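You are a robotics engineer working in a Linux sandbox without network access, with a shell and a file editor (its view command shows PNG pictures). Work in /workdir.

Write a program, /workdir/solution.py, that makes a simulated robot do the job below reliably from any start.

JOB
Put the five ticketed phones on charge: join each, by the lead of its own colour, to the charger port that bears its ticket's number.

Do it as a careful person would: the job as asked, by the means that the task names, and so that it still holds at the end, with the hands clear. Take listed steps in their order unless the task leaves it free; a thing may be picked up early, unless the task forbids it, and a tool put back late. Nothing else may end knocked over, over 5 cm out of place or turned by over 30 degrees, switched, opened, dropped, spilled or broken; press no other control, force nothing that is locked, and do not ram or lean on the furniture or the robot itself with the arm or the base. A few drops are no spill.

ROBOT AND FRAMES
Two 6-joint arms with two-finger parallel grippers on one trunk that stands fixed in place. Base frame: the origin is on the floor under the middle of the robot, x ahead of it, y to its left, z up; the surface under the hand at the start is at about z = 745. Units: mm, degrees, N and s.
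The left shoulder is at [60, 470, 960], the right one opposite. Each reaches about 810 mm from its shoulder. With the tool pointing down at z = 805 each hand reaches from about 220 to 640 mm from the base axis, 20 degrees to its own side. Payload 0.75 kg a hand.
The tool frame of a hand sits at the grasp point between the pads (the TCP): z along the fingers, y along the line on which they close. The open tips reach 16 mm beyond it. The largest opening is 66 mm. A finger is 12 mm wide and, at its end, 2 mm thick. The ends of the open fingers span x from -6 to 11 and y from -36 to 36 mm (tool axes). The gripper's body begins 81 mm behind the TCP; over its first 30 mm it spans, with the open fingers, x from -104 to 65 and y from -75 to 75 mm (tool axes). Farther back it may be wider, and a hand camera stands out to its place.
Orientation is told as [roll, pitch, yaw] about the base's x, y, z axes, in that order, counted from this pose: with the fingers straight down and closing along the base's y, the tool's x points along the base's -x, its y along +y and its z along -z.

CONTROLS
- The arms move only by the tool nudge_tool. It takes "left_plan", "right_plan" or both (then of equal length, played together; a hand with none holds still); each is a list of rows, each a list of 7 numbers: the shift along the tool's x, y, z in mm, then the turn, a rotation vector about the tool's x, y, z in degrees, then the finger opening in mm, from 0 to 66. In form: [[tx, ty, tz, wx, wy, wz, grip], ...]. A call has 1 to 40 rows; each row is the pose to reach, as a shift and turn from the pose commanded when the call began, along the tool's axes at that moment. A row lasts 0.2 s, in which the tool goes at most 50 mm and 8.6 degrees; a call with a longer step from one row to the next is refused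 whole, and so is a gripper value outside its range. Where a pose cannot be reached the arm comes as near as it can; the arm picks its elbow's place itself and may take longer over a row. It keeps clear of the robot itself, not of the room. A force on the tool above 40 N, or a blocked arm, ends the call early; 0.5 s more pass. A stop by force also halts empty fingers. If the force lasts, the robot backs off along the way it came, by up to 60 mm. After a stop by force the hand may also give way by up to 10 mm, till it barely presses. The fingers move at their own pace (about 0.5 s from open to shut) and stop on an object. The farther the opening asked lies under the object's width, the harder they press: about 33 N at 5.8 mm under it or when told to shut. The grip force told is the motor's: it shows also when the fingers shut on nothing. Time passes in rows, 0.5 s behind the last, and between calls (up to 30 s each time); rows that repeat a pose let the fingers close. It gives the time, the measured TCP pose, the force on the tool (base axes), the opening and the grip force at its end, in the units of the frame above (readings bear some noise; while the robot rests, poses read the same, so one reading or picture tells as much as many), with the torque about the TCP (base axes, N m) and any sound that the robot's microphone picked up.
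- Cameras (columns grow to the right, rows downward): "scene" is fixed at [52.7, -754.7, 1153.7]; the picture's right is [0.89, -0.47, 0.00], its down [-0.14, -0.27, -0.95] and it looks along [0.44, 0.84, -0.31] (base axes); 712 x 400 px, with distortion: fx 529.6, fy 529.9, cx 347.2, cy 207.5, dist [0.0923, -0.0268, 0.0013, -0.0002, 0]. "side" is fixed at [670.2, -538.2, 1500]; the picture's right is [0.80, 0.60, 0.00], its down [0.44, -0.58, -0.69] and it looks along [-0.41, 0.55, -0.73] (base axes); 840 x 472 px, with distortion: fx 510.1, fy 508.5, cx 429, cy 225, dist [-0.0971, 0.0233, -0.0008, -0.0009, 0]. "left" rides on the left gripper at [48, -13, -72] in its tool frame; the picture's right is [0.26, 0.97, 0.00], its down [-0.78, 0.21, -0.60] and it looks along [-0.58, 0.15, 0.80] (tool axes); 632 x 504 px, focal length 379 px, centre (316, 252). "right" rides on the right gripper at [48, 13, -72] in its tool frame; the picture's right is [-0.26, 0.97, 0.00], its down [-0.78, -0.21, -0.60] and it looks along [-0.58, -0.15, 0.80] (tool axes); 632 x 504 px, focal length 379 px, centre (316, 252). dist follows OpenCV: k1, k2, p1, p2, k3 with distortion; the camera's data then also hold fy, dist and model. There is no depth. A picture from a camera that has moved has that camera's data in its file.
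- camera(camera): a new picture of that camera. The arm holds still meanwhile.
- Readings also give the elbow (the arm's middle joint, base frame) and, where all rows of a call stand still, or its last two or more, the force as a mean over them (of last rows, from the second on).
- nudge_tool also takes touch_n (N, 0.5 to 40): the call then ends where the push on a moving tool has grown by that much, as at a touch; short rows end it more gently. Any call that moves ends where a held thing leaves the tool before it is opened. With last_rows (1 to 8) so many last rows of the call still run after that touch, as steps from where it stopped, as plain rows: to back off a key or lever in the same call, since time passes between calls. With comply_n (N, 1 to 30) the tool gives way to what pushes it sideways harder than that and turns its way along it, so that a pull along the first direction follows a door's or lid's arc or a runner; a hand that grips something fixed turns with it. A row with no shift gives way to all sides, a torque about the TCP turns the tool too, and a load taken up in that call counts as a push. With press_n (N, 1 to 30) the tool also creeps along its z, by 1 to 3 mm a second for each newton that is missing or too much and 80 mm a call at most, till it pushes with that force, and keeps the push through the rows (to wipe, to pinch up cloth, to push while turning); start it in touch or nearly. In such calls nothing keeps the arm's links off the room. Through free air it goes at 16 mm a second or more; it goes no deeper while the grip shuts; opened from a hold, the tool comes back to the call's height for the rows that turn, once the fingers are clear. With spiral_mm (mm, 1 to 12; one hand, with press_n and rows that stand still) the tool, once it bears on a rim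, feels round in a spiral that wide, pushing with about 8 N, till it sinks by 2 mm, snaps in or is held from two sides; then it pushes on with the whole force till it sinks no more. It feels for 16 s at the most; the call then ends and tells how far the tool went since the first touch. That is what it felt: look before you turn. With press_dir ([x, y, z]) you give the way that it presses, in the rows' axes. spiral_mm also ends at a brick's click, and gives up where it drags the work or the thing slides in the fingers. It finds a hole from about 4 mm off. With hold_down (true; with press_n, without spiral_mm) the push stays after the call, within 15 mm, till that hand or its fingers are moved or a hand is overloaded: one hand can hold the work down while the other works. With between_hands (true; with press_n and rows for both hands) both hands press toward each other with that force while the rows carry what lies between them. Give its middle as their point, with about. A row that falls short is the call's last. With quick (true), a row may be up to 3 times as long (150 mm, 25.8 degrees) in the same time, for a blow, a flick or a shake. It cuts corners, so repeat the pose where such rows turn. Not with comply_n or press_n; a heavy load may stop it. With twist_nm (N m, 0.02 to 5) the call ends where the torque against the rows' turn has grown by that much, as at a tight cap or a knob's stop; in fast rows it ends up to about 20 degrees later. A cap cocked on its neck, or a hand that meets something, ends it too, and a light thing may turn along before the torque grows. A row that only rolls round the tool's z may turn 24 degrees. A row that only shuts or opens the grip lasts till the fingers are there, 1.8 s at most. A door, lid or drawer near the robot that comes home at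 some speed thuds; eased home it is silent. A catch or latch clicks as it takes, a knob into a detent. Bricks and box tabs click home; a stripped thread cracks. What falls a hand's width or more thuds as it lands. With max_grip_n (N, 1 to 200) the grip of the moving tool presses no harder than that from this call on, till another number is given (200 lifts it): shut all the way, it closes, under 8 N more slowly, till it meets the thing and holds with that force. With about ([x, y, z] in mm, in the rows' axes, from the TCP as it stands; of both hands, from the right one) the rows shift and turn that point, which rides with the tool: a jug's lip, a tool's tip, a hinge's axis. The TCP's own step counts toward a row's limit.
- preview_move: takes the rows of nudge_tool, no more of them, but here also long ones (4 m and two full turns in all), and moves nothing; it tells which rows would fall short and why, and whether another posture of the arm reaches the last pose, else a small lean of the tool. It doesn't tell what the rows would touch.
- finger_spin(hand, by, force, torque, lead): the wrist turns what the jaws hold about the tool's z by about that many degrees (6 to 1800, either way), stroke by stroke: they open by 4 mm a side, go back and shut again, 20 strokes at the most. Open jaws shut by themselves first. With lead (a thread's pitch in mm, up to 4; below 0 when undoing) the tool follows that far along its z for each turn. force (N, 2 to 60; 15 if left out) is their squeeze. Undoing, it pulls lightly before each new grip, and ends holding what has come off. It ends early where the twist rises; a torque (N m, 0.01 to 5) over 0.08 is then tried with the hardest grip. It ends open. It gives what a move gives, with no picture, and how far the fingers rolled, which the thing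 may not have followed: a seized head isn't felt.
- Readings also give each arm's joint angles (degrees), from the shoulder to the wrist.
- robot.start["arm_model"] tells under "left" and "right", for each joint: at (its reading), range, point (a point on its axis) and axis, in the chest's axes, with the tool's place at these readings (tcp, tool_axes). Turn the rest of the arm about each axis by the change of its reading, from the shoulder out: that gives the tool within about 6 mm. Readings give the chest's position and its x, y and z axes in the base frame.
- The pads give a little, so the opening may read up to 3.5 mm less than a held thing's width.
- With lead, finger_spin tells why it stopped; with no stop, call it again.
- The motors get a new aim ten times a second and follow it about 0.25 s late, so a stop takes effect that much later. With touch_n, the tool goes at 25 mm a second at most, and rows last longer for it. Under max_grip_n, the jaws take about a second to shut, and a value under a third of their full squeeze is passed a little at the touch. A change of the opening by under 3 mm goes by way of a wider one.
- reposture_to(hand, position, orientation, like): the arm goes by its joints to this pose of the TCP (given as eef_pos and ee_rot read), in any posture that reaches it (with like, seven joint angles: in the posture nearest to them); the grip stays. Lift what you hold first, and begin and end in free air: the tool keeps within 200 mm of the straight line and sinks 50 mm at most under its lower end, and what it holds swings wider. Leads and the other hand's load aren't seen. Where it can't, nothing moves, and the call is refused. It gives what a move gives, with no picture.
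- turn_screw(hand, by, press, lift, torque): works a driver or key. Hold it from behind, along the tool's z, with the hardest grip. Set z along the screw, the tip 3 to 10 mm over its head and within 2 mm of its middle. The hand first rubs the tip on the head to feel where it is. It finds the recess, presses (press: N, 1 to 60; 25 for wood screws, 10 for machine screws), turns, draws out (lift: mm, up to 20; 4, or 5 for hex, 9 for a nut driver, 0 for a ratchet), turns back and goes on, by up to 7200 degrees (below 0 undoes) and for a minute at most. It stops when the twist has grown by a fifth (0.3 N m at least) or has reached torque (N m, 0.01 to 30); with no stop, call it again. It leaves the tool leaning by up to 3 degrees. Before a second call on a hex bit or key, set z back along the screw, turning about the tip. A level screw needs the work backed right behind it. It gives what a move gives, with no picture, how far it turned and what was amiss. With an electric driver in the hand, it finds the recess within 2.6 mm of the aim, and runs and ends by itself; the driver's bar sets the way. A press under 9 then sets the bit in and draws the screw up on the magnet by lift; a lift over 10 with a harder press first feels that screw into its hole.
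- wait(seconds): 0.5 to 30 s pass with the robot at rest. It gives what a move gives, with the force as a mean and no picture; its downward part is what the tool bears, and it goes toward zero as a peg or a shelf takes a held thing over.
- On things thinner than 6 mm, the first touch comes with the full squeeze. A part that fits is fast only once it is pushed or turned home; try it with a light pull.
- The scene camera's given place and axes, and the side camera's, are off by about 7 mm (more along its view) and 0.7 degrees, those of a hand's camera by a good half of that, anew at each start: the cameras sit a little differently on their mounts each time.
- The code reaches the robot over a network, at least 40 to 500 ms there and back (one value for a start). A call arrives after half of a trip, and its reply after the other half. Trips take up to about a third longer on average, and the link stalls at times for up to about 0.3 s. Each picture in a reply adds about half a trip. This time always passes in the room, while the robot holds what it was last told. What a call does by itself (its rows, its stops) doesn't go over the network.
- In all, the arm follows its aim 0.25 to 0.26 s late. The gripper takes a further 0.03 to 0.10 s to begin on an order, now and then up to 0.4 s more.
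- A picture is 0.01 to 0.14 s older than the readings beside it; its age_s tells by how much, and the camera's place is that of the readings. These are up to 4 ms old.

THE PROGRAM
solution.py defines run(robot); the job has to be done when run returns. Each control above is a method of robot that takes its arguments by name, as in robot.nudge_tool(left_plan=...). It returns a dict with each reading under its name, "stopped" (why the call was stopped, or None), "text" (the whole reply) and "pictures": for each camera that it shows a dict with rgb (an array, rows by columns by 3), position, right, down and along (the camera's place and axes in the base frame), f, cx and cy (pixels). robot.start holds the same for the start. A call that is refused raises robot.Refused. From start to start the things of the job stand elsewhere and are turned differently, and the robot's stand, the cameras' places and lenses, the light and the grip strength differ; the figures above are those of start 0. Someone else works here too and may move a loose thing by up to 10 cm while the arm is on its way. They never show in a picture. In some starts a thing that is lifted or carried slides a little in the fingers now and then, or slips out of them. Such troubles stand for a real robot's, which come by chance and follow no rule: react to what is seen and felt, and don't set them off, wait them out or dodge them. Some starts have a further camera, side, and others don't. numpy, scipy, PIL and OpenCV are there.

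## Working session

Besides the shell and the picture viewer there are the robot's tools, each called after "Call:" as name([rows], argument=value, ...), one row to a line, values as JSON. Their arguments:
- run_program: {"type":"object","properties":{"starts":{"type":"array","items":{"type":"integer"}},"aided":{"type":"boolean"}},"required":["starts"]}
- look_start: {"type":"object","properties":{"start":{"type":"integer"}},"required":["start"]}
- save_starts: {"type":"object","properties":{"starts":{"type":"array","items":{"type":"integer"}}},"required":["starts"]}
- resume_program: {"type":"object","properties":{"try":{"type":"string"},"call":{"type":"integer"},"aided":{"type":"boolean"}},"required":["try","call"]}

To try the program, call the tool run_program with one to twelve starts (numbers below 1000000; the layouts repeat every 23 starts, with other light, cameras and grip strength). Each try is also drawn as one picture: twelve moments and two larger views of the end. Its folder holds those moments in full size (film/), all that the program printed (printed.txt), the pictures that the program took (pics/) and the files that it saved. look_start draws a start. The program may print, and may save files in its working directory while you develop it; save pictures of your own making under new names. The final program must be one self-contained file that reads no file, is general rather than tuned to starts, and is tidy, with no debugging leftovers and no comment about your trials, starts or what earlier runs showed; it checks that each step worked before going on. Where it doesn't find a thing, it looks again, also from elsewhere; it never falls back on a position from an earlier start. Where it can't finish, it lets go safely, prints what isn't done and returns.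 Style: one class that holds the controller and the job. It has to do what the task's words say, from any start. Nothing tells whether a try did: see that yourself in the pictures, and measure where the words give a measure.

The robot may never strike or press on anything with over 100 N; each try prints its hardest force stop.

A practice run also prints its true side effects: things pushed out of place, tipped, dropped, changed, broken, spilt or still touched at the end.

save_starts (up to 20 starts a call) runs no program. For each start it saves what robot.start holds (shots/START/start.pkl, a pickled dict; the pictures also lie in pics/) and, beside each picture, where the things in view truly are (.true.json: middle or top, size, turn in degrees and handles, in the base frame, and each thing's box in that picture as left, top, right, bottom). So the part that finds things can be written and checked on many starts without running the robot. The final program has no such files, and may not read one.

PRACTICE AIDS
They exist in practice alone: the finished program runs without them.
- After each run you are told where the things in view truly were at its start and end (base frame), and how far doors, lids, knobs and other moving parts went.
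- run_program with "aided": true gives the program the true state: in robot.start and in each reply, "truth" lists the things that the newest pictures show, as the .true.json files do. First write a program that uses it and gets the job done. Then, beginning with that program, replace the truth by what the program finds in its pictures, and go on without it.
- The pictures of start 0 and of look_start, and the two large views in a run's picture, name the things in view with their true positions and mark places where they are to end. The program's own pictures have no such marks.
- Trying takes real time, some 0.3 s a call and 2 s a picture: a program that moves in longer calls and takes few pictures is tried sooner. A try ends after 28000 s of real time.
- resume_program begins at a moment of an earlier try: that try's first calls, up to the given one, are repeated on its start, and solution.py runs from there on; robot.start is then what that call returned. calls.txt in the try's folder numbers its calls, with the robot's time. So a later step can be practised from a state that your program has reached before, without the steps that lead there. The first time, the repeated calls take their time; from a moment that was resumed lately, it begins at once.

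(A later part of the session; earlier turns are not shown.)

```bash
cd /workdir && sed -n 1,420p src/e_job.py
```

```text
    # ------------------------------------------------------------------ looking about

    def survey(self):
        """Finds the rack with both hands, reads the tickets and notes where the plugs lie."""
        views = []
        for arm in self.arms:
            self.sight_fingers(arm)
        for aside in ((0, 0, 0), (-40, 50, 40), (20, -30, -30)):
            for arm in self.arms:
                seen = []
                for place, pitch in (((400, 130, 960), -25), ((380, 20, 930), -10), ((400, 260, 930), -15)):
                    self.travel(arm, self.from_base(arm, np.add(place, aside) * (1, arm.side, 1), pitch=pitch))
                    seen.append(self.look(arm))
                for y in (0, 150, 260) if arm.side > 0 else (-175, -290, -360):
                    goal = hand_pose(np.add((-160, y, 150), aside), pitch=-5)
                    if any(view.rack_points for view in seen) and self.ease(arm, goal, SCANT):
                        self.travel(arm, goal)
                        seen.append(self.look(arm))
                arm.located = arm.located or sum(view.rack_points > 0 for view in seen) >= 3
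                views += [view for view in seen if view.rack_points]
            if all(arm.located for arm in self.arms) and self.read_tickets(views):
                break
        else:
            raise RuntimeError("the charger and the tickets could not be made out")
        for view in views:
            self.chart(view)
        for y in range(-300, 301, 150):
            self.look_down((-285, y), NEAR_LOOK, self.nearer_arms(y))
        for plug in self.plugs:
            fit = self.spot_plug(plug)
            if fit and fit.merit > 0.6:
                plug.pose, plug.seen = fit.pose, True
        for plug in self.plugs:
            plug.side = 1 if plug.pose[1, 3] > plug.partner.pose[1, 3] else -1

    def nearer_arms(self, y):
        """Both arms; first the one on whose side a place lies."""
        return sorted(self.arms, key=lambda arm: -arm.side * (y + arm.state[RACK][1]))

    def look_down(self, place, height, arms, offset=(0, 0)):
        """Looks down on a place of the table with the first hand that gets there; gives the picture, or None."""
        for aside, arm in itertools.product((0, 45, 90), arms):
            x, y = min(place[0] + 24 - height / 3, -55) + offset[0], place[1] + (aside + offset[1]) * arm.side
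            goal = hand_pose((x, y, height))
            if self.ease(arm, goal, SCANT) > 10:
                self.travel(arm, goal, grip=66)
                self.chart(self.look(arm))
                return self.views[-1]
        return None

    def find(self, plug):
        """Finds a plug from close above, from two sides if in doubt; looks all over the table if need be."""
        self.views, last = [], middle_of(plug.pose)[:2]
        others = grid((-80, -240), np.arange(-440, 441, 160) + self.random.uniform(-40, 40))
        others = sorted(others, key=lambda place: np.hypot(*(place - last)))
        if plug.partner.seated:
            others = [place for place in others if abs(place[1] - plug.partner.hole) < 450]
        for place, height in [(last, NEAR_LOOK), (last, WIDE_LOOK), *((place, WIDE_LOOK) for place in others)]:
            offset = (0, 0)
            for _ in range(4):
                between = abs(place[1] + self.arms[0].state[RACK][1]) < 70
                self.look_down(place, height, self.nearer_arms(plug.hole if between else place[1]), offset)
                fit = self.spot_plug(plug)
                if not fit or fit.merit < 0.5:
                    break
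                plain = fit.quality > 0.82 and middle_of(fit.pose)[2] < 6 and not plug.setbacks
                if fit.close_looks + plain >= 2 and fit.merit > 0.68:
                    plug.pose, plug.seen = fit.pose, True
                    return
                if fit.close_looks == 3:
                    break
                place, height, offset = middle_of(fit.pose), NEAR_LOOK, ((0, 0), (-45, 35), (10, -35))[fit.close_looks]
        if not fit or fit.merit < 0.45 or not fit.close_looks:
            plug.turns += TURNS_IN_A_ROW // 2
            raise RuntimeError("it was not found")
        plug.pose, plug.seen = fit.pose, True

    # ------------------------------------------------------------------ planning

    def crossings(self):
        """For each lead and each other one, how often the recent pictures show it between two bits of the other."""
        counts = np.zeros((UNSEEN + 1, UNSEEN + 1))
        for view in self.views:
            thin = np.where(cv2.blur(np.float32(view.table < SEAM), (25, 25)) > 0.6, UNSEEN, view.table)
            for step in itertools.product(range(-8, 9, 2), range(0, 9, 2)):
                one, other = np.roll(thin, step, (0, 1)), np.roll(thin, np.negative(step), (0, 1))
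                between = (one == other) & (one != thin)
                np.add.at(counts, (thin[between], one[between]), 1)
        return counts

    def working_order(self):
        """The plugs, lead by lead, so that none is pulled from under another lead, and few come to lie under one.

        What slack a lead has left trails toward where it came from. A lead twists where one end is carried past the
        other, and would roll a loose plug over; so that is left for its second end.
        """
        def overlap(lead, plug):
            low, high = sorted(end.hole for end in lead.plugs)
            trail = 0.45 * (1 - (high - low) / SLACK_SPAN) * np.mean([end.pose[1, 3] - end.hole for end in lead.plugs])
            outside = max(low + min(trail, 0) - plug.pose[1, 3], plug.pose[1, 3] - high - max(trail, 0))
            return np.clip(1 - outside / 50, 0, 1) * (1 + (abs(trail) > 60))

        def hindrance(leads):
            return sum(sum(overlap(lead, plug) for lead in leads[:rank]) ** 2
                       * (0.5 + abs(plug.hole - plug.pose[1, 3]) / 200)
                       + 5 * sum(on_top[later.number, lead.number] for lead in leads[:rank])
                       for rank, later in enumerate(leads) for plug in later.plugs)

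        def strain(plug):
            span = plug.side * (plug.hole - plug.partner.pose[1, 3])
            return max(30 - span, span / 100)

        crossings = self.crossings()
        on_top = crossings > 2 * crossings.T + 15
        leads = min(itertools.permutations(self.leads), key=hindrance)
        return [plug for lead in leads for plug in sorted(lead.plugs, key=strain)]

    def clutter(self, lead, place, width, opening):
        """How much of the room that the open fingers need round a part of a lead is taken up by other things.

        A cable that hangs above the table counts for less; it is known by a second picture that sees past it.
        """
        x, y = np.meshgrid(np.arange(-8, 8.1), np.arange(-opening / 2 - 3, opening / 2 + 3.1))
        pixels = cells(carry(place, np.dstack([x, y, 0 * x])))
        labels = sample(self.table, pixels, UNSEEN)
        others = (labels < FREE) & ((labels != lead.number) | (np.abs(y) > width / 2 + 2.5))
        seen = np.array([sample(view.table, pixels, UNSEEN) for view in self.witnesses(place[:3, 3])] + [labels])
        hanging = np.any((seen == FREE) | ((seen == lead.number) & (np.abs(y) < width / 2)), 0)
        return np.mean(others * (1 - 0.7 * hanging)) + 0.1 * np.mean(labels == UNSEEN)

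    def trace(self, plug):
        """Level poses along a lying plug and its cable: how far behind its front, and whether bare cable shows."""
        place, across, track = level(plug.pose) @ frame(shift=(10, 0, 0)), np.arange(-6, 6.1), []
        place[2, 3] = CABLE
        for behind in range(-5, 171, 5):
            place = nudged(place, (0, 0, 0, -5, 0, 0))
            own = sample(self.table, cells(carry(place, [[(0, y, 0) for y in across]])), UNSEEN)[0] == plug.lead.number
            bare = behind > 30 and 3 <= own.sum() <= 9
            if bare:
                place = nudged(place, (0, 0, -across[own].mean() / 9, 0, across[own].mean(), 0))
            track.append(SimpleNamespace(pose=place, behind=behind, bare=bare))
        return track

    def covers(self, plug, track):
        """Where another lead passes over a track: how far along it, and how high.

        All pictures have to agree on the place, and in one of them the lead has to hide the track near it.
        """
        room = grid((-1.25, 1.25), (-1.5, 0, 1.5), np.arange(min(middle_of(plug.pose)[2], 40), 43, 3))
        spine, found, hidden = (room[:, 1] == 0) & (room[:, 2] == room[0, 2]), [], [np.inf]
        for step in track:
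            points = carry(step.pose, room)[None]
            labels = np.reshape([sample(view.loose, project(view, view.camera, points), UNSEEN)
                                 for view in self.witnesses(step.pose[:3, 3])], (-1, len(room)))
            others = (labels < FREE) & (labels != plug.lead.number)
            taken = others.any(0) & np.all(others | (labels == UNSEEN), 0)
            found.append(np.c_[step.behind - room[taken, 0], points[0, taken, 2]])
            if np.any(others & spine & (labels != SEAM)):
                hidden.append(step.behind)
        along, height = np.concatenate(found).T
        return np.array([along, height])[:, np.abs(along[:, None] - hidden).min(1) < 10 + height]

    def barriers(self, plug, step):
        """Where other leads cross the straight way back from a step of a plug's track."""
        return self.covers(plug, [SimpleNamespace(pose=step.pose @ frame(shift=(-way, 0, 0)), behind=step.behind + way)
                                  for way in range(0, 151, 5)])

    def plan_draw(self, plug, grip, covers):
        """Settles how far a plug is drawn back before it is lifted; gives the cost of the leads that stay in the way.

        It should come out from under all that lies before the fingers; these must not run into what lies behind them,
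        nor pull on the lead's other end.
        """
        along, pose, way = covers[0], footing(plug)[0] @ grip.pose, -grip.place[:3, 0]
        behind, barred = (far - grip.behind + np.interp(height, (15, OVER_CABLES), (0, 55 * np.tan(grip.lean * DEG)))
                          for far, height in (covers, grip.barriers))
        need, usual = along[behind < 0].max(initial=-20) + 20, 25 if grip.on_body else min(grip.behind + 15, 70)
        draw = min(max(need, usual), barred[barred >= 0].min(initial=150) - 10)
        tether = (pose - seat_of(plug.partner))[:2, 3]
        slack = max(SLACK_SPAN - grip.behind, np.hypot(*tether) + 25) if plug.partner.seated else np.inf
        while draw > 0 and not (pose[0, 3] + way[0] * draw > ROOM[0] - 40
                                and np.hypot(*(tether + way[:2] * draw)) <= slack
                                and self.has_room(shifted(pose, 1.3 * way * draw), grip.opening - 8)):
            draw -= 5
        draw, nearest = max(draw, 0), along[behind >= 0].min(initial=200) - max(grip.behind, 20)
        grip.draw = way * draw @ pose[:3, :3]
        return (7 * (need > draw + 5) + 7 * (grip.behind > LOOSE_END and draw < 40) + 3 * np.any(np.abs(behind) < 6)
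                + max(draw - 25, 0) / 40 + np.interp(nearest, (18, 40), (15, 0)))

    def grips(self, plug):
        """Ways to take a loose plug by its body, or else by its cable; the best come first."""
        (lying, width, height), track, found = footing(plug), self.trace(plug), []
        squarely, barriers = width > height and abs(plug.pose[2, 0]) < 0.3, self.barriers(plug, track[1])
        for behind, spare in itertools.product((12.5, 16, 9.5, 19, 6, 22, 1), (14, 8)):
            clutter = self.clutter(plug.lead, lying @ frame(shift=(-behind, 0, 0)), width, width + spare)
            headroom = 2 if clutter > 0.01 and not plug.setbacks % 2 else 7 + 4 * bool(plug.spots)
            for lean, cant, reverse, cost in (REAR_STANCES if behind > 5 else FRONT_STANCES) + UPRIGHT_STANCES:
                found.append(SimpleNamespace(
                    pose=canted(grip_on(height, lean, behind, reverse), cant, width), place=lying, behind=behind,
                    lean=lean, opening=width + spare, parting=height + headroom, on_body=True, barriers=barriers,
                    plugs_in=squarely and lean < 0 and 9 < behind < 20,
                    cost=cost + 40 * clutter + abs(behind - 13) / 8 * (behind > 5) + 0.3 * (spare < 10)))
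        for step in (step for step in track if step.bare and step.behind <= 130 and lying[2, 3] < 12):
            clutter, barriers = self.clutter(plug.lead, step.pose, 2 * CABLE, 15), self.barriers(plug, step)
            for lean, cant, reverse, cost in CABLE_STANCES + UPRIGHT_STANCES:
                found.append(SimpleNamespace(
                    pose=inverse(lying) @ step.pose @ canted(grip_on(2 * CABLE, lean, 0, reverse), cant, 0),
                    place=step.pose, behind=step.behind, lean=lean, opening=15, parting=8, on_body=False,
                    barriers=barriers, plugs_in=False,
                    cost=cost + 40 * clutter + step.behind / 40 + max(5 - 2 * plug.setbacks, 0)))
        found = [grip for grip in found if self.has_room(lying @ grip.pose, grip.opening)]
        covers = self.covers(plug, track)
        for grip in found:
            grip.cost += self.plan_draw(plug, grip, covers) + min(plug.setbacks, 5) * 0.7 * self.random.random()
            grip.cost += max(0, ROOM[0] - 20 - (lying @ grip.pose)[0, 3]) / 15 * (1 + plug.setbacks)
        return lying, sorted(found, key=lambda grip: grip.cost)

    def ease_at_hole(self, arm, plug, held_at):
        """With how much ease a hand that holds a plug so gets it home."""
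        return self.ease(arm, seat_of(plug, -plug.size.nose[0] - 3) @ held_at, SCANT)

    def plan_leg(self, plug):
        """The hand and the grip with which to take a plug, and the way on from there; or None.

        It is plugged in directly, after it has gone from hand to hand once or there and back, or else laid down again.
        """
        (lying, grips), best = self.grips(plug), None
        on_edge = not any(grip.plugs_in for grip in grips) and footing(plug)[1] < footing(plug)[2]
        for grip, (rank, arm) in itertools.product(grips, enumerate(self.nearer_arms(plug.hole))):
            rear, front = covered_by(grip.pose)
            ways = {"laid down": 4 + 2 * on_edge + rank * (1.5 + 2 * len(plug.spots))}
            if grip.on_body and (rear > -10 if rank else front < -11):
                ways["passed"] = (1.5 if rank else 3) + plug.ways.count("passed")
            if grip.plugs_in and self.spare_reach(arm, seat_of(plug) @ grip.pose) > 3 + 6 * rank * (1 + plug.setbacks):
                ways["direct"] = 0.2 * rank + plug.ways.count("direct")
            if best and grip.cost + min(ways.values()) >= best.cost:
                continue
            taking = self.ease(arm, lying @ grip.pose)
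            if taking > 8:
                if "direct" in ways:
                    plugging = self.ease_at_hole(arm, plug, grip.pose)
                    ways["direct"] += max(0, 20 - plugging) / 8 if plugging > 8 else np.inf
                way = min(ways, key=ways.get)
                strain = max(0, 20 - taking) / 15 + max(0, 12 - self.spare_reach(arm, lying @ grip.pose)) / 6
                cost = grip.cost + ways[way] + strain
                if best is None or cost < best.cost:
                    best = SimpleNamespace(arm=arm, grip=grip, way=way, cost=cost)
        return best

    def choose_leg(self, plug):
        """Plans how to take a plug; the worse the best grip is, the more looks are first taken along its cable."""
        leg = self.plan_leg(plug)
        for bearable, behind, height, offset in ((2, 65, NEAR_LOOK, (0, 0)), (5, 35, NEAR_LOOK, (25, -45)),
                                                 (12, 90, WIDE_LOOK, (-30, 40))):
            if leg is None or leg.grip.cost > bearable:
                arms = sorted(self.arms, key=lambda arm: arm.parked)
                self.look_down(carry(plug.pose, (-behind, 0, 0)), height, arms, offset)
                leg = self.plan_leg(plug)
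        if leg is None:
            raise RuntimeError("no hand reaches it")
        return leg

    def plan_pass(self, giver, at_front):
        """The poses of both hands, the giver's first, in which the other takes the held plug in the air; or None."""
        plug, best, most = giver.held, None, 12
        given, taken = inverse(plug.in_hand), second_grip(plug, at_front)
        if taken is None:
            return None
        between = (giver.side * (roll_of(taken) - roll_of(given)) - 70 * DEG) % np.pi + 70 * DEG
        given = frame((-giver.side * between - roll_of(given), 0, 0)) @ given
        taken = frame((-roll_of(taken), 0, 0)) @ taken
        x, y, z = np.subtract(MEETING, giver.state[RACK][:3])
        y = np.clip(y, plug.partner.hole - 200, plug.partner.hole + 200) if plug.partner.seated else y
        for yaw, roll in itertools.product((0, 20, -20), range(20, 100, 15)):
            pose = frame((0, 0, yaw * DEG * giver.side), (x, y, z)) @ frame((roll * DEG * giver.side, 0, 0))
            ease = self.ease(giver, pose @ given) if between - roll * DEG < 105 * DEG else 0
            if ease > most:
                ease = min(ease, self.ease(self.other(giver), pose @ taken))
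            if ease > most:
                best, most = (pose @ given, pose @ taken), ease
            if most > 25:
                break
        return best

    def clearances(self, plug, spots):
        """How far a plug would lie from the other leads at each of some spots."""
        clear = np.uint8((self.table == FREE) | (self.table == plug.lead.number))
        for other in self.plugs:
            if other is not plug:
                pose, tail = seat_of(other) if other.seated else other.pose, 90 if other is plug.partner else 45
                ends = np.int32(cells(carry(pose, [(5, 0, 0), (-tail, 0, 0)])))
                cv2.line(clear, *ends, 0, 34 if other.seated else 16)
        outline = np.array([(along, side, 0, 1) for along, width in ((-36, 0), (-24, 6), (-12, 8), (0, 8), (6, 0))
                            for side in (-width, width)])
        distances = cv2.distanceTransform(clear, cv2.DIST_L2, 3)
        return sample(distances, cells((spots @ outline.T).transpose(0, 2, 1))).min(1)

    def free_spot(self, arm, plug, held_at, near=None):
        """A clear place where this hand can lay a plug down, best within reach of the hand that plugs it in; or None.

        The stiff lead swings a plug round when it is let go, the farther the more it was carried sideways, and
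        rolls it over if it is laid close to the lead's other end or beyond it.
        """
        x, y, turn = grid(range(*ROOM, 10), range(-400, 401, 10), (0, -15, 15)).T
        now = heading(plug.pose) / DEG
        swung = np.clip(now + (y - plug.pose[1, 3]) / 3.5, min(now, -60), max(now, 60))
        spots = level_poses(x, y, np.clip(swung, -60, 60) + turn)
        taker = self.nearer_arms(plug.hole)[0]
        spare = np.min([[self.spare_reach(taker, level_poses(x, y, swung + doubt) @ grip_on(8, lean, 12.5))
                         for lean in (-33, -18, 0)] for doubt in (-15, 15)], 0)
        costs = np.maximum(25 - spare.max(0), 0) / 2 + np.clip((20 - spare[:2].max(0)) / 5, 0, 6)
        if near is not None:
            costs = np.minimum(costs, 10) + np.maximum(np.abs(np.hypot(x - near[0], y - near[1]) - 45) - 15, 0) / 3
        anchor = (seat_of(plug.partner) if plug.partner.seated else plug.partner.pose)[:2, 3]
        costs += np.abs(turn) / 8 + np.abs(y - plug.pose[1, 3]) / 60 + np.abs(x + 110) / 60
        if plug.side * (plug.pose[1, 3] - anchor[1]) > 0:
            costs += np.clip((115 - plug.side * (y - anchor[1])) / 5, 0, 15)
        costs += np.maximum(150 - np.hypot(*(carry(plug.pose, (-150, 0, 0))[:2] - np.c_[x, y]).T), 0) / 12
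        costs -= np.minimum(self.clearances(plug, spots), 20)
        costs += np.maximum(np.hypot(x - anchor[0], y - anchor[1]) - SLACK_SPAN, 0) / (2 if plug.partner.seated else 20)
        costs += sum(8 * np.exp(-np.hypot(x - spot[0], y - spot[1]) / 40) for spot in plug.spots)
        for index in np.argsort(costs + 1000 * (self.spare_reach(arm, spots @ held_at) < 5))[:400]:
            if self.has_room(spots[index] @ held_at, 30) and self.ease(arm, spots[index] @ held_at) > 10:
                return spots[index]
        return None

    # ------------------------------------------------------------------ handling a plug

    def approach(self, arm, plug, grip):
        """Brings the open fingers above a loose plug and looks whether it is still there; gives the pose to grip at."""
        goal = footing(plug)[0] @ grip.pose
        rise = max(OVER_CABLES - carry(goal, TIPS)[2], 30)
        self.travel(arm, goal @ frame(shift=(0, 0, rise / goal[2, 2])), grip=grip.opening + 14)
        view = self.look(arm)
        self.chart(view)
        fit = self.refit(plug)
        spine = project(view, view.camera, carry(plug.pose, grid(range(-21, 0, 2), (0,), (0,)))[None])
        if fit and fit.quality > 0.65 and same_place(fit.pose, plug.pose):
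            plug.pose = fit.pose if grip.on_body else plug.pose
        elif np.mean(sample(view.loose, spine, UNSEEN) == FREE) > 0.35:
            raise RuntimeError("it no longer lies where it lay")
        return footing(plug)[0] @ grip.pose

    def pick(self, arm, plug, grip):
        """Takes a loose plug, draws it back from under whatever lies across it, and lifts it.

        The fingers go down shut and open only just above it, so that no other cable comes between them.
        """
        goal = self.approach(arm, plug, grip)
        self.set_grip(arm, 1)
        self.move(arm, shifted(goal, (0, 0, grip.parting + 3)), stride=8)
        self.settle(arm, shifted(goal, (0, 0, grip.parting)), (2, 1.2, 2.5, 1.5))
        self.set_grip(arm, grip.opening)
        if self.settle(arm, goal, (2.5, 2, 1, np.inf)) > 3.5:
            raise RuntimeError("the fingers came down on something")
        self.set_grip(arm, 0)
        self.judge_width(arm, plug, grip)
        if not grip.on_body:
            view = self.look(arm)
            self.chart(view)
            if self.draped(arm, view, plug.lead, grid(range(10, 17), (-1, 0, 1), (14,))):
                raise RuntimeError("the fingers closed on another lead")
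        arm.held, plug.in_hand, here = plug, inverse(goal) @ plug.pose, self.tool(arm)
        back = goal[:3, :3] @ grip.draw
        self.move(arm, shifted(here, back * 0.25 + (0, 0, 5)), shifted(here, back * 0.9 + (0, 0, 14)),
                  shifted(here, back + (0, 0, FIRST_LIFT)), stride=10)

    @staticmethod
    def judge_width(arm, plug, grip):
        """Checks by the opening of the shut fingers that they hold what they should."""
        width, (_, *section) = arm.width + PAD_GIVE, plug.size.body
        if grip.on_body and not plug.partner.seated and abs(width - plug.partner.size.body[1]) < 0.7:
            plug.pose, plug.partner.pose = plug.partner.pose, plug.pose
            raise RuntimeError("the fingers closed on the other end of its lead")
        least, most = (section[1] - 1.3, np.hypot(*section) + 0.8) if grip.on_body else (1.5, 2.3 * CABLE)
        if width < least:
            plug.mistakes.append(plug.pose)
        if not least < width < most:
            raise RuntimeError("the fingers did not close on it alone")

    def lay_down(self, arm, nearby):
        """Lays the held plug on a clear place: nearby, or else within reach of the hand that plugs it in."""
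        plug = arm.held
        for held_at in laying_poses(plug, arm.width + 12):
            spot = self.free_spot(arm, plug, held_at, (self.tool(arm) @ plug.in_hand)[:2, 3] if nearby else None)
            if spot is not None:
                break
        else:
            raise RuntimeError("there is no room to lay it down")
        self.travel(arm, shifted(spot @ held_at, (0, 0, 14)))
        self.move(arm, spot @ held_at, stride=4)
        plug.pose, plug.seen, plug.mistakes = spot, False, []
        plug.spots.append(spot[:2, 3])
        self.let_go(arm)

    def put_back(self, arm):
        """Lowers a plug that was just lifted straight down, so that what hangs on it is not dragged along."""
        plug = arm.held
        self.move(arm, shifted(self.tool(arm), (0, 0, 3 - FIRST_LIFT)), stride=8)
        plug.pose, plug.seen = self.tool(arm) @ plug.in_hand, False
        self.let_go(arm, 8)

    def let_go(self, arm, spare=12):
        self.set_grip(arm, min(arm.width + spare, 66))
        arm.held, here = None, self.tool(arm)
        self.move(arm, *(shifted(here, (0, 0, up) - here[:3, 2] * back) for up, back in ((14, 8), (25, 40))), stride=10)

    def hand_over(self, giver, given, taken, width):
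        """Passes the held plug to the other hand, which takes it across that width."""
        plug, taker = giver.held, self.other(giver)
        grip = inverse(given @ plug.in_hand) @ taken
        self.travel(giver, given)
        self.feel_hold(giver)
        goal, taker.parked = self.tool(giver) @ plug.in_hand @ grip, False
        try:
            self.move(taker, goal @ frame(shift=(0, 0, -40)), grip=width + 16)
            self.look(taker)
            self.move(taker, goal @ frame(shift=(0, 0, -14)), stride=8)
            for before in (14, 0):
```

```bash
cd /workdir && sed -n 420,900p src/e_job.py
```

```text
            for before in (14, 0):
                self.settle(taker, goal @ frame(shift=(0, 0, -before)), (1.5, 2, 2, 2))
            self.set_grip(taker, 0)
            if abs(taker.width + PAD_GIVE - width) > 1.5:
                raise RuntimeError("the other hand did not get hold of it")
            giver.held, taker.held = None, plug
            plug.in_hand = inverse(grip) @ frame((np.pi * round(roll_of(grip) / np.pi), 0, 0))
        finally:
            idle = taker if giver.held else giver
            self.set_grip(idle, min(idle.width + 10, 66))
            self.move(idle, self.tool(idle) @ frame(shift=(0, 0, -45)), stride=10)
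            self.park(idle)
        self.feel_hold(taker)

    def feel_hold(self, arm):
        """Looks how the plug sits between the fingers; where the picture does not tell, their opening has to."""
        if not self.sight_held_plug(arm, self.look(arm)) and arm.width + PAD_GIVE < arm.held.size.body[2] - 1.5:
            raise RuntimeError("it slipped out of the fingers")

    def check_hold(self, arm):
        """Looks whether the plug still sits between the fingers as it must to go into its hole."""
        if not self.sight_held_plug(arm, self.look(arm)) or not fit_to_plug_in(arm.held):
            raise RuntimeError("it is not held as it should be")

    def nose(self, arm):
        """Where the tip of the held plug's nose is."""
        return carry(self.tool(arm), nose_tip(arm.held))

    def line_up(self, arm, mouth, gaps):
        """Brings the tip of the plug's nose before a place at the mouth of its hole, in ever shorter steps."""
        plug = arm.held
        for gap in gaps:
            self.move(arm, seat_of(plug, gap) @ inverse(plug.in_hand), stride=6)
            self.check_hold(arm)
        for _ in range(8):
            at = self.nose(arm)
            if at[0] > -3.5 and np.abs(at[1:] - mouth).max() < 0.6:
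                break
            self.trim(arm, nose_tip(plug), (min(0.5 * at[0], -2), *mouth))

    def feed(self, arm, mouth):
        """Feeds the nose forward in short steps and pushes the harder, the more it is held up; True if it snaps in.

        Each joint is sent beyond its place by what it yields under the push, so that the push stays straight.
        """
        wrist, way, lag = arm.command[3:], np.zeros(3), np.zeros(2)
        push, depth, inside, self.snapped = 0.0, -np.inf, False, False
        for count in range(36):
            at, shift = self.leverage(arm, nose_tip(arm.held))
            if not inside and at[0] > ENTERED:
                inside, mouth = True, at[1:]
            gained, depth = at[0] - depth, at[0]
            if gained < 0.4:
                push += 2.5 if inside else 2 if depth > -1.5 else 0.7
            hardest = np.interp(depth, (0, ENTERED), (PUSH_FEELING, PUSH_HOME))
            if self.snapped or push > hardest or np.linalg.norm(arm.force) > 30 or astray(arm.held, at):
                break
            miss = mouth - at[1:]
            if inside:
                miss -= np.clip(miss, -0.4, 0.4)
            step = np.linalg.solve(shift[:, :3], np.r_[1.0, miss])
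            way = np.where(np.abs(step) > SMALLEST_STEP, np.sign(step), way)
            lag = np.clip(lag + 0.8 * miss * (count > 0), -7, 7)
            step += np.linalg.solve(shift[:, :3], np.r_[0, lag])
            sag, friction = self.softness(arm, arm.joints)
            command = np.r_[(arm.joints + sag)[:3] + step + way * (friction[:3] - 0.08 * DEG), wrist]
            self.send(arm, [command + push * shift[0] / STIFFNESS])
        slack = np.r_[(arm.joints + self.softness(arm, arm.joints)[0])[:3], wrist]
        self.send(arm, [(arm.command + slack) / 2, slack])
        return self.snapped and depth > ENTERED

    def plug_in(self, arm):
        """Feels the held plug into its hole; if it goes into the charger without a snap, it is tried once more."""
        plug = arm.held
        self.travel(arm, shifted(seat_of(plug, 28) @ inverse(plug.in_hand), (0, 0, 15)))
        for attempt, aside in enumerate(FEELING):
            mouth = np.add((plug.hole, HOLE_HEIGHT), aside)
            self.line_up(arm, mouth, (13,) if attempt else (24, 13))
            plug.seated = self.feed(arm, mouth)
            if not plug.seated:
                self.check_hold(arm)
                tip = self.nose(arm)
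                if tip[0] > ENTERED and astray(plug, tip):
                    raise RuntimeError("it slid past its hole")
                plug.seated = tip[0] > plug.size.nose[0] - 1 and (attempt > 0 or plug.kind == "small")
            if plug.seated:
                return self.let_go(arm, 8 if plug.kind == "large" else 16)
        raise RuntimeError("it did not go into its hole")

    def advance(self, plug):
        """Takes a plug into its hole, or else to a place from where that can be done."""
        self.find(plug)
        leg = self.choose_leg(plug)
        arm, grip = leg.arm, leg.grip
        if grip.on_body and leg.way == "laid down":
            spot = self.free_spot(arm, plug, shifted(grip.pose, (0, 0, 4)))
            if spot is not None:
                self.look_down((-150, spot[1, 3]), WIDE_LOOK, (arm, self.other(arm)))
        plug.ways.append(leg.way)
        self.pick(arm, plug, grip)
        if not grip.on_body:
            return self.put_back(arm) if grip.behind > LOOSE_END else self.lay_down(arm, nearby=True)
        view = self.look(arm)
        seen = self.sight_held_plug(arm, view)
        self.chart(view)
        body = carry(plug.in_hand, grid(range(-20, 0, 2), range(-4, 5, 2), (0, 3)))
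        if self.draped(arm, view, plug.lead, body) or not (seen or abs(arm.width + PAD_GIVE - plug.size.body[1]) < 1):
            self.put_back(arm)
            raise RuntimeError("something else came up with it")
        for _ in range(4 * seen):
            nearer = arm is self.nearer_arms(plug.hole)[0]
            least = 3 if nearer or leg.way == "direct" else 15
            if fit_to_plug_in(plug) and self.ease_at_hole(arm, plug, inverse(plug.in_hand)) > least:
                return self.plug_in(arm)
            poses = self.plan_pass(arm, nearer)
            if poses is None:
                break
            self.hand_over(arm, *poses, plug.size.body[1 + nearer])
            arm = self.other(arm)
        self.lay_down(arm, nearby=leg.way == "direct")

    def recover(self, arm):
        """Brings a hand that was at work back to a safe state, empty and above the table."""
        plug, here = arm.held, self.tool(arm)
        if plug:
            below = (min(here[0, 3], -20), here[1, 3], 0)
            plug.pose, plug.seen = frame((0, 0, heading(here @ plug.in_hand)), below), False
            with contextlib.suppress(*self.troubles):
                if plug.kind == "large" or self.nose(arm)[0] < 1.5 or astray(plug, self.nose(arm)):
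                    self.move(arm, shifted(here, (-15 * (here[0, 3] > -60), 0, 1)), stride=5)
                    if arm.width > 0.8:
                        return self.lay_down(arm, nearby=True)
        if plug or here[2, 3] < TRAVEL_HEIGHT - 15:
            with contextlib.suppress(*self.troubles):
                self.let_go(arm, 8)

    # ------------------------------------------------------------------ the job

    def push_phone(self, arm, plug, front, opening):
        """Pushes a phone along its bay with a finger on each side of its plug, while that takes little force.

        A phone whose front has dropped onto the table is pushed there, until it tips back by itself.
        """
        x, y, z = front[:3, 3]
        stop = (-2, plug.hole, 37) if z > 30 else (max(x + 10, -50), plug.hole, 5)
        way = np.linspace((x - 18, y, stop[2]), stop, int((stop[0] - x) / 15) + 3)
        lean = REAR_LEAN if self.ease(arm, hand_pose(way[0], pitch=REAR_LEAN), SCANT) > 20 else -22
        poses = [hand_pose(tips, pitch=lean) @ frame(shift=-TIPS) for tips in way]
        self.travel(arm, shifted(poses[0], (0, 0, 15)), grip=opening)
        for pose in poses:
            if np.linalg.norm(arm.force) < 14:
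                self.move(arm, pose, stride=5)
        self.move(arm, shifted(self.tool(arm), (-25, 0, 25)), stride=8)

    def restore_phone(self, plug):
        """Looks whether a small plug has drawn its phone out of the bay, and if so pushes it back."""
        arms = self.nearer_arms(plug.hole)
        for offset, opening in zip(((0, 0), (-50, 0), (0, 30), (-50, -30)) * 2, (44, 44, 30, 58, 44, 36, 52, 44)):
            view = self.look_down((-50, plug.hole), WIDE_LOOK, arms, offset)
            front = view and self.sight_phone(view, plug)
            if front is not None:
                if front[0, 3] > -8:
                    return
                self.push_phone(arms[0], plug, front, opening)
        print(f"The phone in bay {plug.lead.number + 1} was not seen to lie in its place.")

    def is_home(self, plug):
        """Looks whether a plug still sits fully in its hole; where other leads hide it, its snap is trusted."""
        arm, evidence = self.nearer_arms(plug.hole)[0], 0
        for back, height, pitch in ((-70, 150, -5), (-60, 115, -5), (-85, 105, -20)):
            goal = hand_pose((back, plug.hole, height), pitch=pitch)
            if self.ease(arm, goal, SCANT):
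                self.travel(arm, goal, grip=66)
                view = self.look(arm)
                self.chart(view)
                presence, gap = self.sight_seat(view, plug)
                if gap is not None and gap < (2.0 if self.popped else 2.6):
                    return True
                evidence += presence if gap is None else -2
        return evidence > -0.7

    def inspect(self, thoroughly):
        """Sees to the phones that hang on a lead, and perhaps looks at every plug that is taken to be in its hole."""
        self.views, seated = [], sorted((plug for plug in self.plugs if plug.seated), key=lambda plug: plug.hole)
        for plug in seated:
            if plug.kind == "small":
                self.restore_phone(plug)
            if thoroughly and not self.is_home(plug):
                plug.seated, plug.seen, plug.pose = False, False, frame(shift=(-50, plug.hole, 0))
        self.popped = self.popped and not thoroughly

    def succeeds(self, subject, step, *arguments):
        """Tries a step; if it fails, tells why and brings both hands to a safe state."""
        try:
            step(*arguments)
            return True
        except self.troubles as trouble:
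            print(f"Setback with {subject}: {trouble}")
        for arm in self.arms:
            self.recover(arm)
            with contextlib.suppress(*self.troubles):
                self.park(arm)
        return False

    def take_turn(self, plug):
        """Gets a plug one step on; looks the work over if it is not in yet, all seem to be, or one came out."""
        plug.turns += 1
        if not self.succeeds(plug.name, self.advance, plug):
            plug.setbacks += 1
        thoroughly = self.popped or all(each.seated for each in self.plugs)
        for _ in range(3 * (thoroughly or not plug.seated)):
            if self.succeeds("looking the work over", self.inspect, thoroughly or self.popped):
                break

    def work(self):
        try:
            self.survey()
            order = self.working_order()
            for _ in range(MOST_TURNS):
                loose = [plug for plug in order if not plug.seated]
                if not loose or self.time > PATIENCE:
                    break
                self.take_turn(min(loose, key=lambda plug: plug.turns // TURNS_IN_A_ROW))
        except self.troubles as trouble:
            print("Not done: the phones are not on charge, as", trouble)
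        for arm in self.arms:
            with contextlib.suppress(*self.troubles):
                self.park(arm)
        for plug in self.plugs:
            if not plug.seated:
                print(f"Not done: {plug.name} is not plugged in.")
```

```bash
cd /workdir && sed -n 315,480p src/a_head.py
```

```text
            out[[first, second]] = signs
            corner = middle + out * half
            facing = unit(eye - corner) * out - GRAZING
            if facing[first] * facing[second] < 0:
                segments.append((corner - span, corner + span, -out, out, TINT, int(half[along] * 1.2), size.rounding))
    edges = edges_of(segments)
    rim = edges.point + unit(edges.face) * size.rounding
    edges.shown = ~blocked(eye, rim, nose * (0, -0.55, -0.55), nose * (1, 0.55, 0.55))
    beyond = rim + unit(rim - eye) * 30
    edges.shown &= ~blocked(eye, beyond, (-length - 30, -SLEEVE, -SLEEVE), (-length, SLEEVE, SLEEVE))
    if in_hand is not None:
        for side in (-1, 1):
            inner, outer = side * (opening / 2 + 0.1), side * 30
            edges.shown &= ~blocked(carry(in_hand, eye), carry(in_hand, rim), (-6, inner, -60), (12, outer, 17))
    return edges


def half_span(size, directions):
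    """Half the thickness of a plug's body in directions that lie across it."""
    return np.abs(directions[..., 1:]) @ (np.array(size.body[1:]) / 2 - size.rounding) + size.rounding


def plug_stencil(size, rays):
    """Points round a plug's middle, just inside and outside its outline as seen along each ray, and their weights.

    A row tells a point by its place along the plug, the end that it goes with, and its place across the plug, in
    half widths and in mm. The weight is above zero where the lead's colour should show.
    """
    end = size.body[0] / 2
    along = np.linspace(2 - end, end - 2, 7)
    groups = (([(x, 0, side, -1.3 * side) for x in along for side in (-1, 1)], 0.2),
              ([(side * (end - 1.8), side, y, 0) for y in (-0.75, -0.25, 0.25, 0.75) for side in (-1, 1)], 0.12),
              ([(x, 0, 0, 0) for x in along], 0.1),
              ([(x, 0, side, 1.8 * side) for x in along for side in (-1, 1)], -0.2),
              ([(end + x, 1, 0, y) for x in (1.8, 4, 7) for y in (-3, -1, 1, 3)], -0.18),
              ([(-end - x, -1, 0, side * 5.5) for x in (2, 5) for side in (-1, 1)], -0.08),
              ([(-end - x, -1, 0, 0) for x in (2, 4, 7, 10)], 0.12))
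    x, ends, sides, y, weights = np.array([(*row, weight / len(group)) for group, weight in groups for row in group]).T
    across = unit(np.cross(rays, (1, 0, 0)))
    slant = np.minimum(np.abs(rays[:, 0]) / np.hypot(rays[:, 1], rays[:, 2]), 1.5)
    overhang = (half_span(size, np.cross(across, (1, 0, 0))) - 0.5) * slant
    points = (y + np.outer(half_span(size, across), sides))[..., None] * across[:, None]
    points[..., 0] = x + np.outer(overhang, ends)
    return points, weights


def layer(view, height, cell=1):
    """What a picture shows of the loose leads, drawn as a map at some height."""
    to_table = np.array([[0, cell, MAP_CORNER[0]], [cell, 0, MAP_CORNER[1]], [0, 0, height], [0, 0, 1]])
    to_pixels = np.array([[view.focal, 0, view.centre[0], 0], [0, view.focal, view.centre[1], 0], [0, 0, 1, 0]])
    return cv2.warpPerspective(view.loose, to_pixels @ inverse(view.camera) @ to_table,
                               (MAP_SHAPE[1] // cell, MAP_SHAPE[0] // cell),
                               flags=cv2.INTER_NEAREST | cv2.WARP_INVERSE_MAP, borderValue=UNSEEN)


def cells(points):
    """Points on the table as pixels of its map."""
    return (np.asarray(points)[..., :2] - MAP_CORNER)[..., ::-1]


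def middle_of(plug_pose):
    return carry(plug_pose, (-12, 0, 0))


def apart(plug_pose, other):
    return np.hypot(*(middle_of(plug_pose) - middle_of(other))[:2])


def same_place(plug_pose, other):
    return apart(plug_pose, other) < 8 and plug_pose[:3, 0] @ other[:3, 0] > 0.95


def resting_height(size, turns):
    """The height of a plug's middle when it lies on the table, turned in these ways."""
    return half_span(size, turns[..., 2, :]) + 10 * np.abs(turns[..., 2, 0])


def footing(plug):
    """A level frame in which to grip a loose plug, and the plug's width and height in it."""
    pose = frame((0, 0, heading(plug.pose)), middle_of(plug.pose)) @ frame(shift=(12, 0, 0))
    width, height = 2 * half_span(plug.size, pose[:3, 1:3].T @ plug.pose[:3, :3])
    pose[2, 3] = max(height / 2, pose[2, 3] - 2)
    return pose, width, height


def cant_of(grip):
    """How far (degrees) a tool pose, given in a plug's frame, is canted about the plug's axis."""
    return (np.arctan2(grip[2, 1], grip[1, 1]) / DEG + 90) % 180 - 90


def roll_of(grip):
    """From which side (radians about the plug's axis, from above) a tool pose, given in a plug's frame, comes."""
    return np.arctan2(grip[1, 2], -grip[2, 2])


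def covered_by(grip):
    """From where to where along a plug the ends of the fingers cover it."""
    along = carry(grip, np.linspace(FINGERTIP, FINGER_HULL[4:], 5)[:2].reshape(-1, 3))[:, 0]
    return along.min(), along.max()


def second_grip(plug, at_front):
    """How a second hand can take a held plug, clear of the first; or None.

    It takes the front across the plug's thickness, or the rear across its width, as is needed to plug it in.
    """
    (_, width, height), (rear, front) = plug.size.body, covered_by(inverse(plug.in_hand))
    grip = frame((90 * DEG, 0, 0)) @ grip_on(width, FRONT_LEAN, 1) if at_front else grip_on(height + 1, REAR_LEAN, 18)
    gap = covered_by(grip)[0] - front if at_front else rear - covered_by(grip)[1]
    return shifted(grip, (np.clip(5 - gap, -2.5, 2.5) * (1 if at_front else -1), 0, 0)) if gap > -1 else None


def fit_to_plug_in(plug):
    """Whether a held plug sits in the fingers so that the hand can take it into its hole."""
    grip = inverse(plug.in_hand)
    return 0.15 < grip[0, 2] < 0.8 and abs(cant_of(grip)) < plug.size.cant and carry(grip, FINGERTIP)[:, 0].max() < -2


def laying_poses(plug, opening):
    """Tool poses, in the frame of a spot on the table, in which a held plug is laid down; the flattest come first."""
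    cant = cant_of(inverse(plug.in_hand))
    upright = frame((-cant * DEG, 0, 0)) @ inverse(plug.in_hand)
    lean = np.arctan2(upright[0, 2], -upright[2, 2]) / DEG
    upright = frame((0, (lean - np.clip(lean, -30, 40)) * DEG, 0)) @ upright
    cants = [np.clip(cant, -most, most) for most in (40, 20, 0)]
    if abs(cant) > 75:
        cants.insert(plug.turns % 2, -cants[0])
    for cant in cants:
        grip = frame((cant * DEG, 0, 0)) @ upright
        body = carry(grip @ plug.in_hand, corners((-plug.size.body[0], 0), *plug.size.body[1:]))
        yield shifted(grip, (0, 0, -min(body[:, 2].min() - 0.5, carry(grip, finger_points(opening))[:, 2].min() - 1.5)))


def nose_tip(plug):
    """The tip of a held plug's nose, in the tool's frame."""
    return carry(plug.in_hand, (plug.size.nose[0], 0, 0))


def astray(plug, tip):
    """Whether the tip of a plug's nose has slid off its hole."""
    return tip[0] > 0 and max(tip[0] - plug.size.nose[0], *np.abs(tip[1:] - (plug.hole, HOLE_HEIGHT))) > ASTRAY


def seat_of(plug, gap=None):
    """A plug's pose in its hole, or with the tip of its nose that far before it."""
    return frame(shift=(0 if gap is None else -gap - plug.size.nose[0], plug.hole, HOLE_HEIGHT))


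def grip_on(height, lean, behind, reverse=False):
    """The tool's pose in the frame of a lying thing of that height, with the pads that far behind its origin."""
    pose = hand_pose((0, 0, 0), pitch=lean, yaw=180 * reverse)
    pose[2, 3] = min(2.0, height - 4) - height / 2 - carry(pose, FINGERTIP)[:, 2].min()
    pad = carry(pose, (4, 0, 0))
    pose[0, 3] = -behind - pad[0] - pose[0, 2] * (1.5 - pad[2]) / pose[2, 2]
    return pose


def canted(grip, cant, width):
    """A grip on a lying thing of that width, leant sideways (degrees), with its lower finger kept off the table."""
    return frame((cant * DEG, 0, 0), (0, 0, abs(np.sin(cant * DEG)) * max(width / 2 - 4, 0))) @ grip


def finger_points(opening):
    """Points along the edges of both fingers, in the tool's frame."""
    edges = np.linspace(FINGER_HULL[:4], FINGER_HULL[[4, 5, 4, 5]], 8).reshape(-1, 3) + (0, opening / 2, 0)
    return np.r_[edges, edges * (1, -1, 1)]
```

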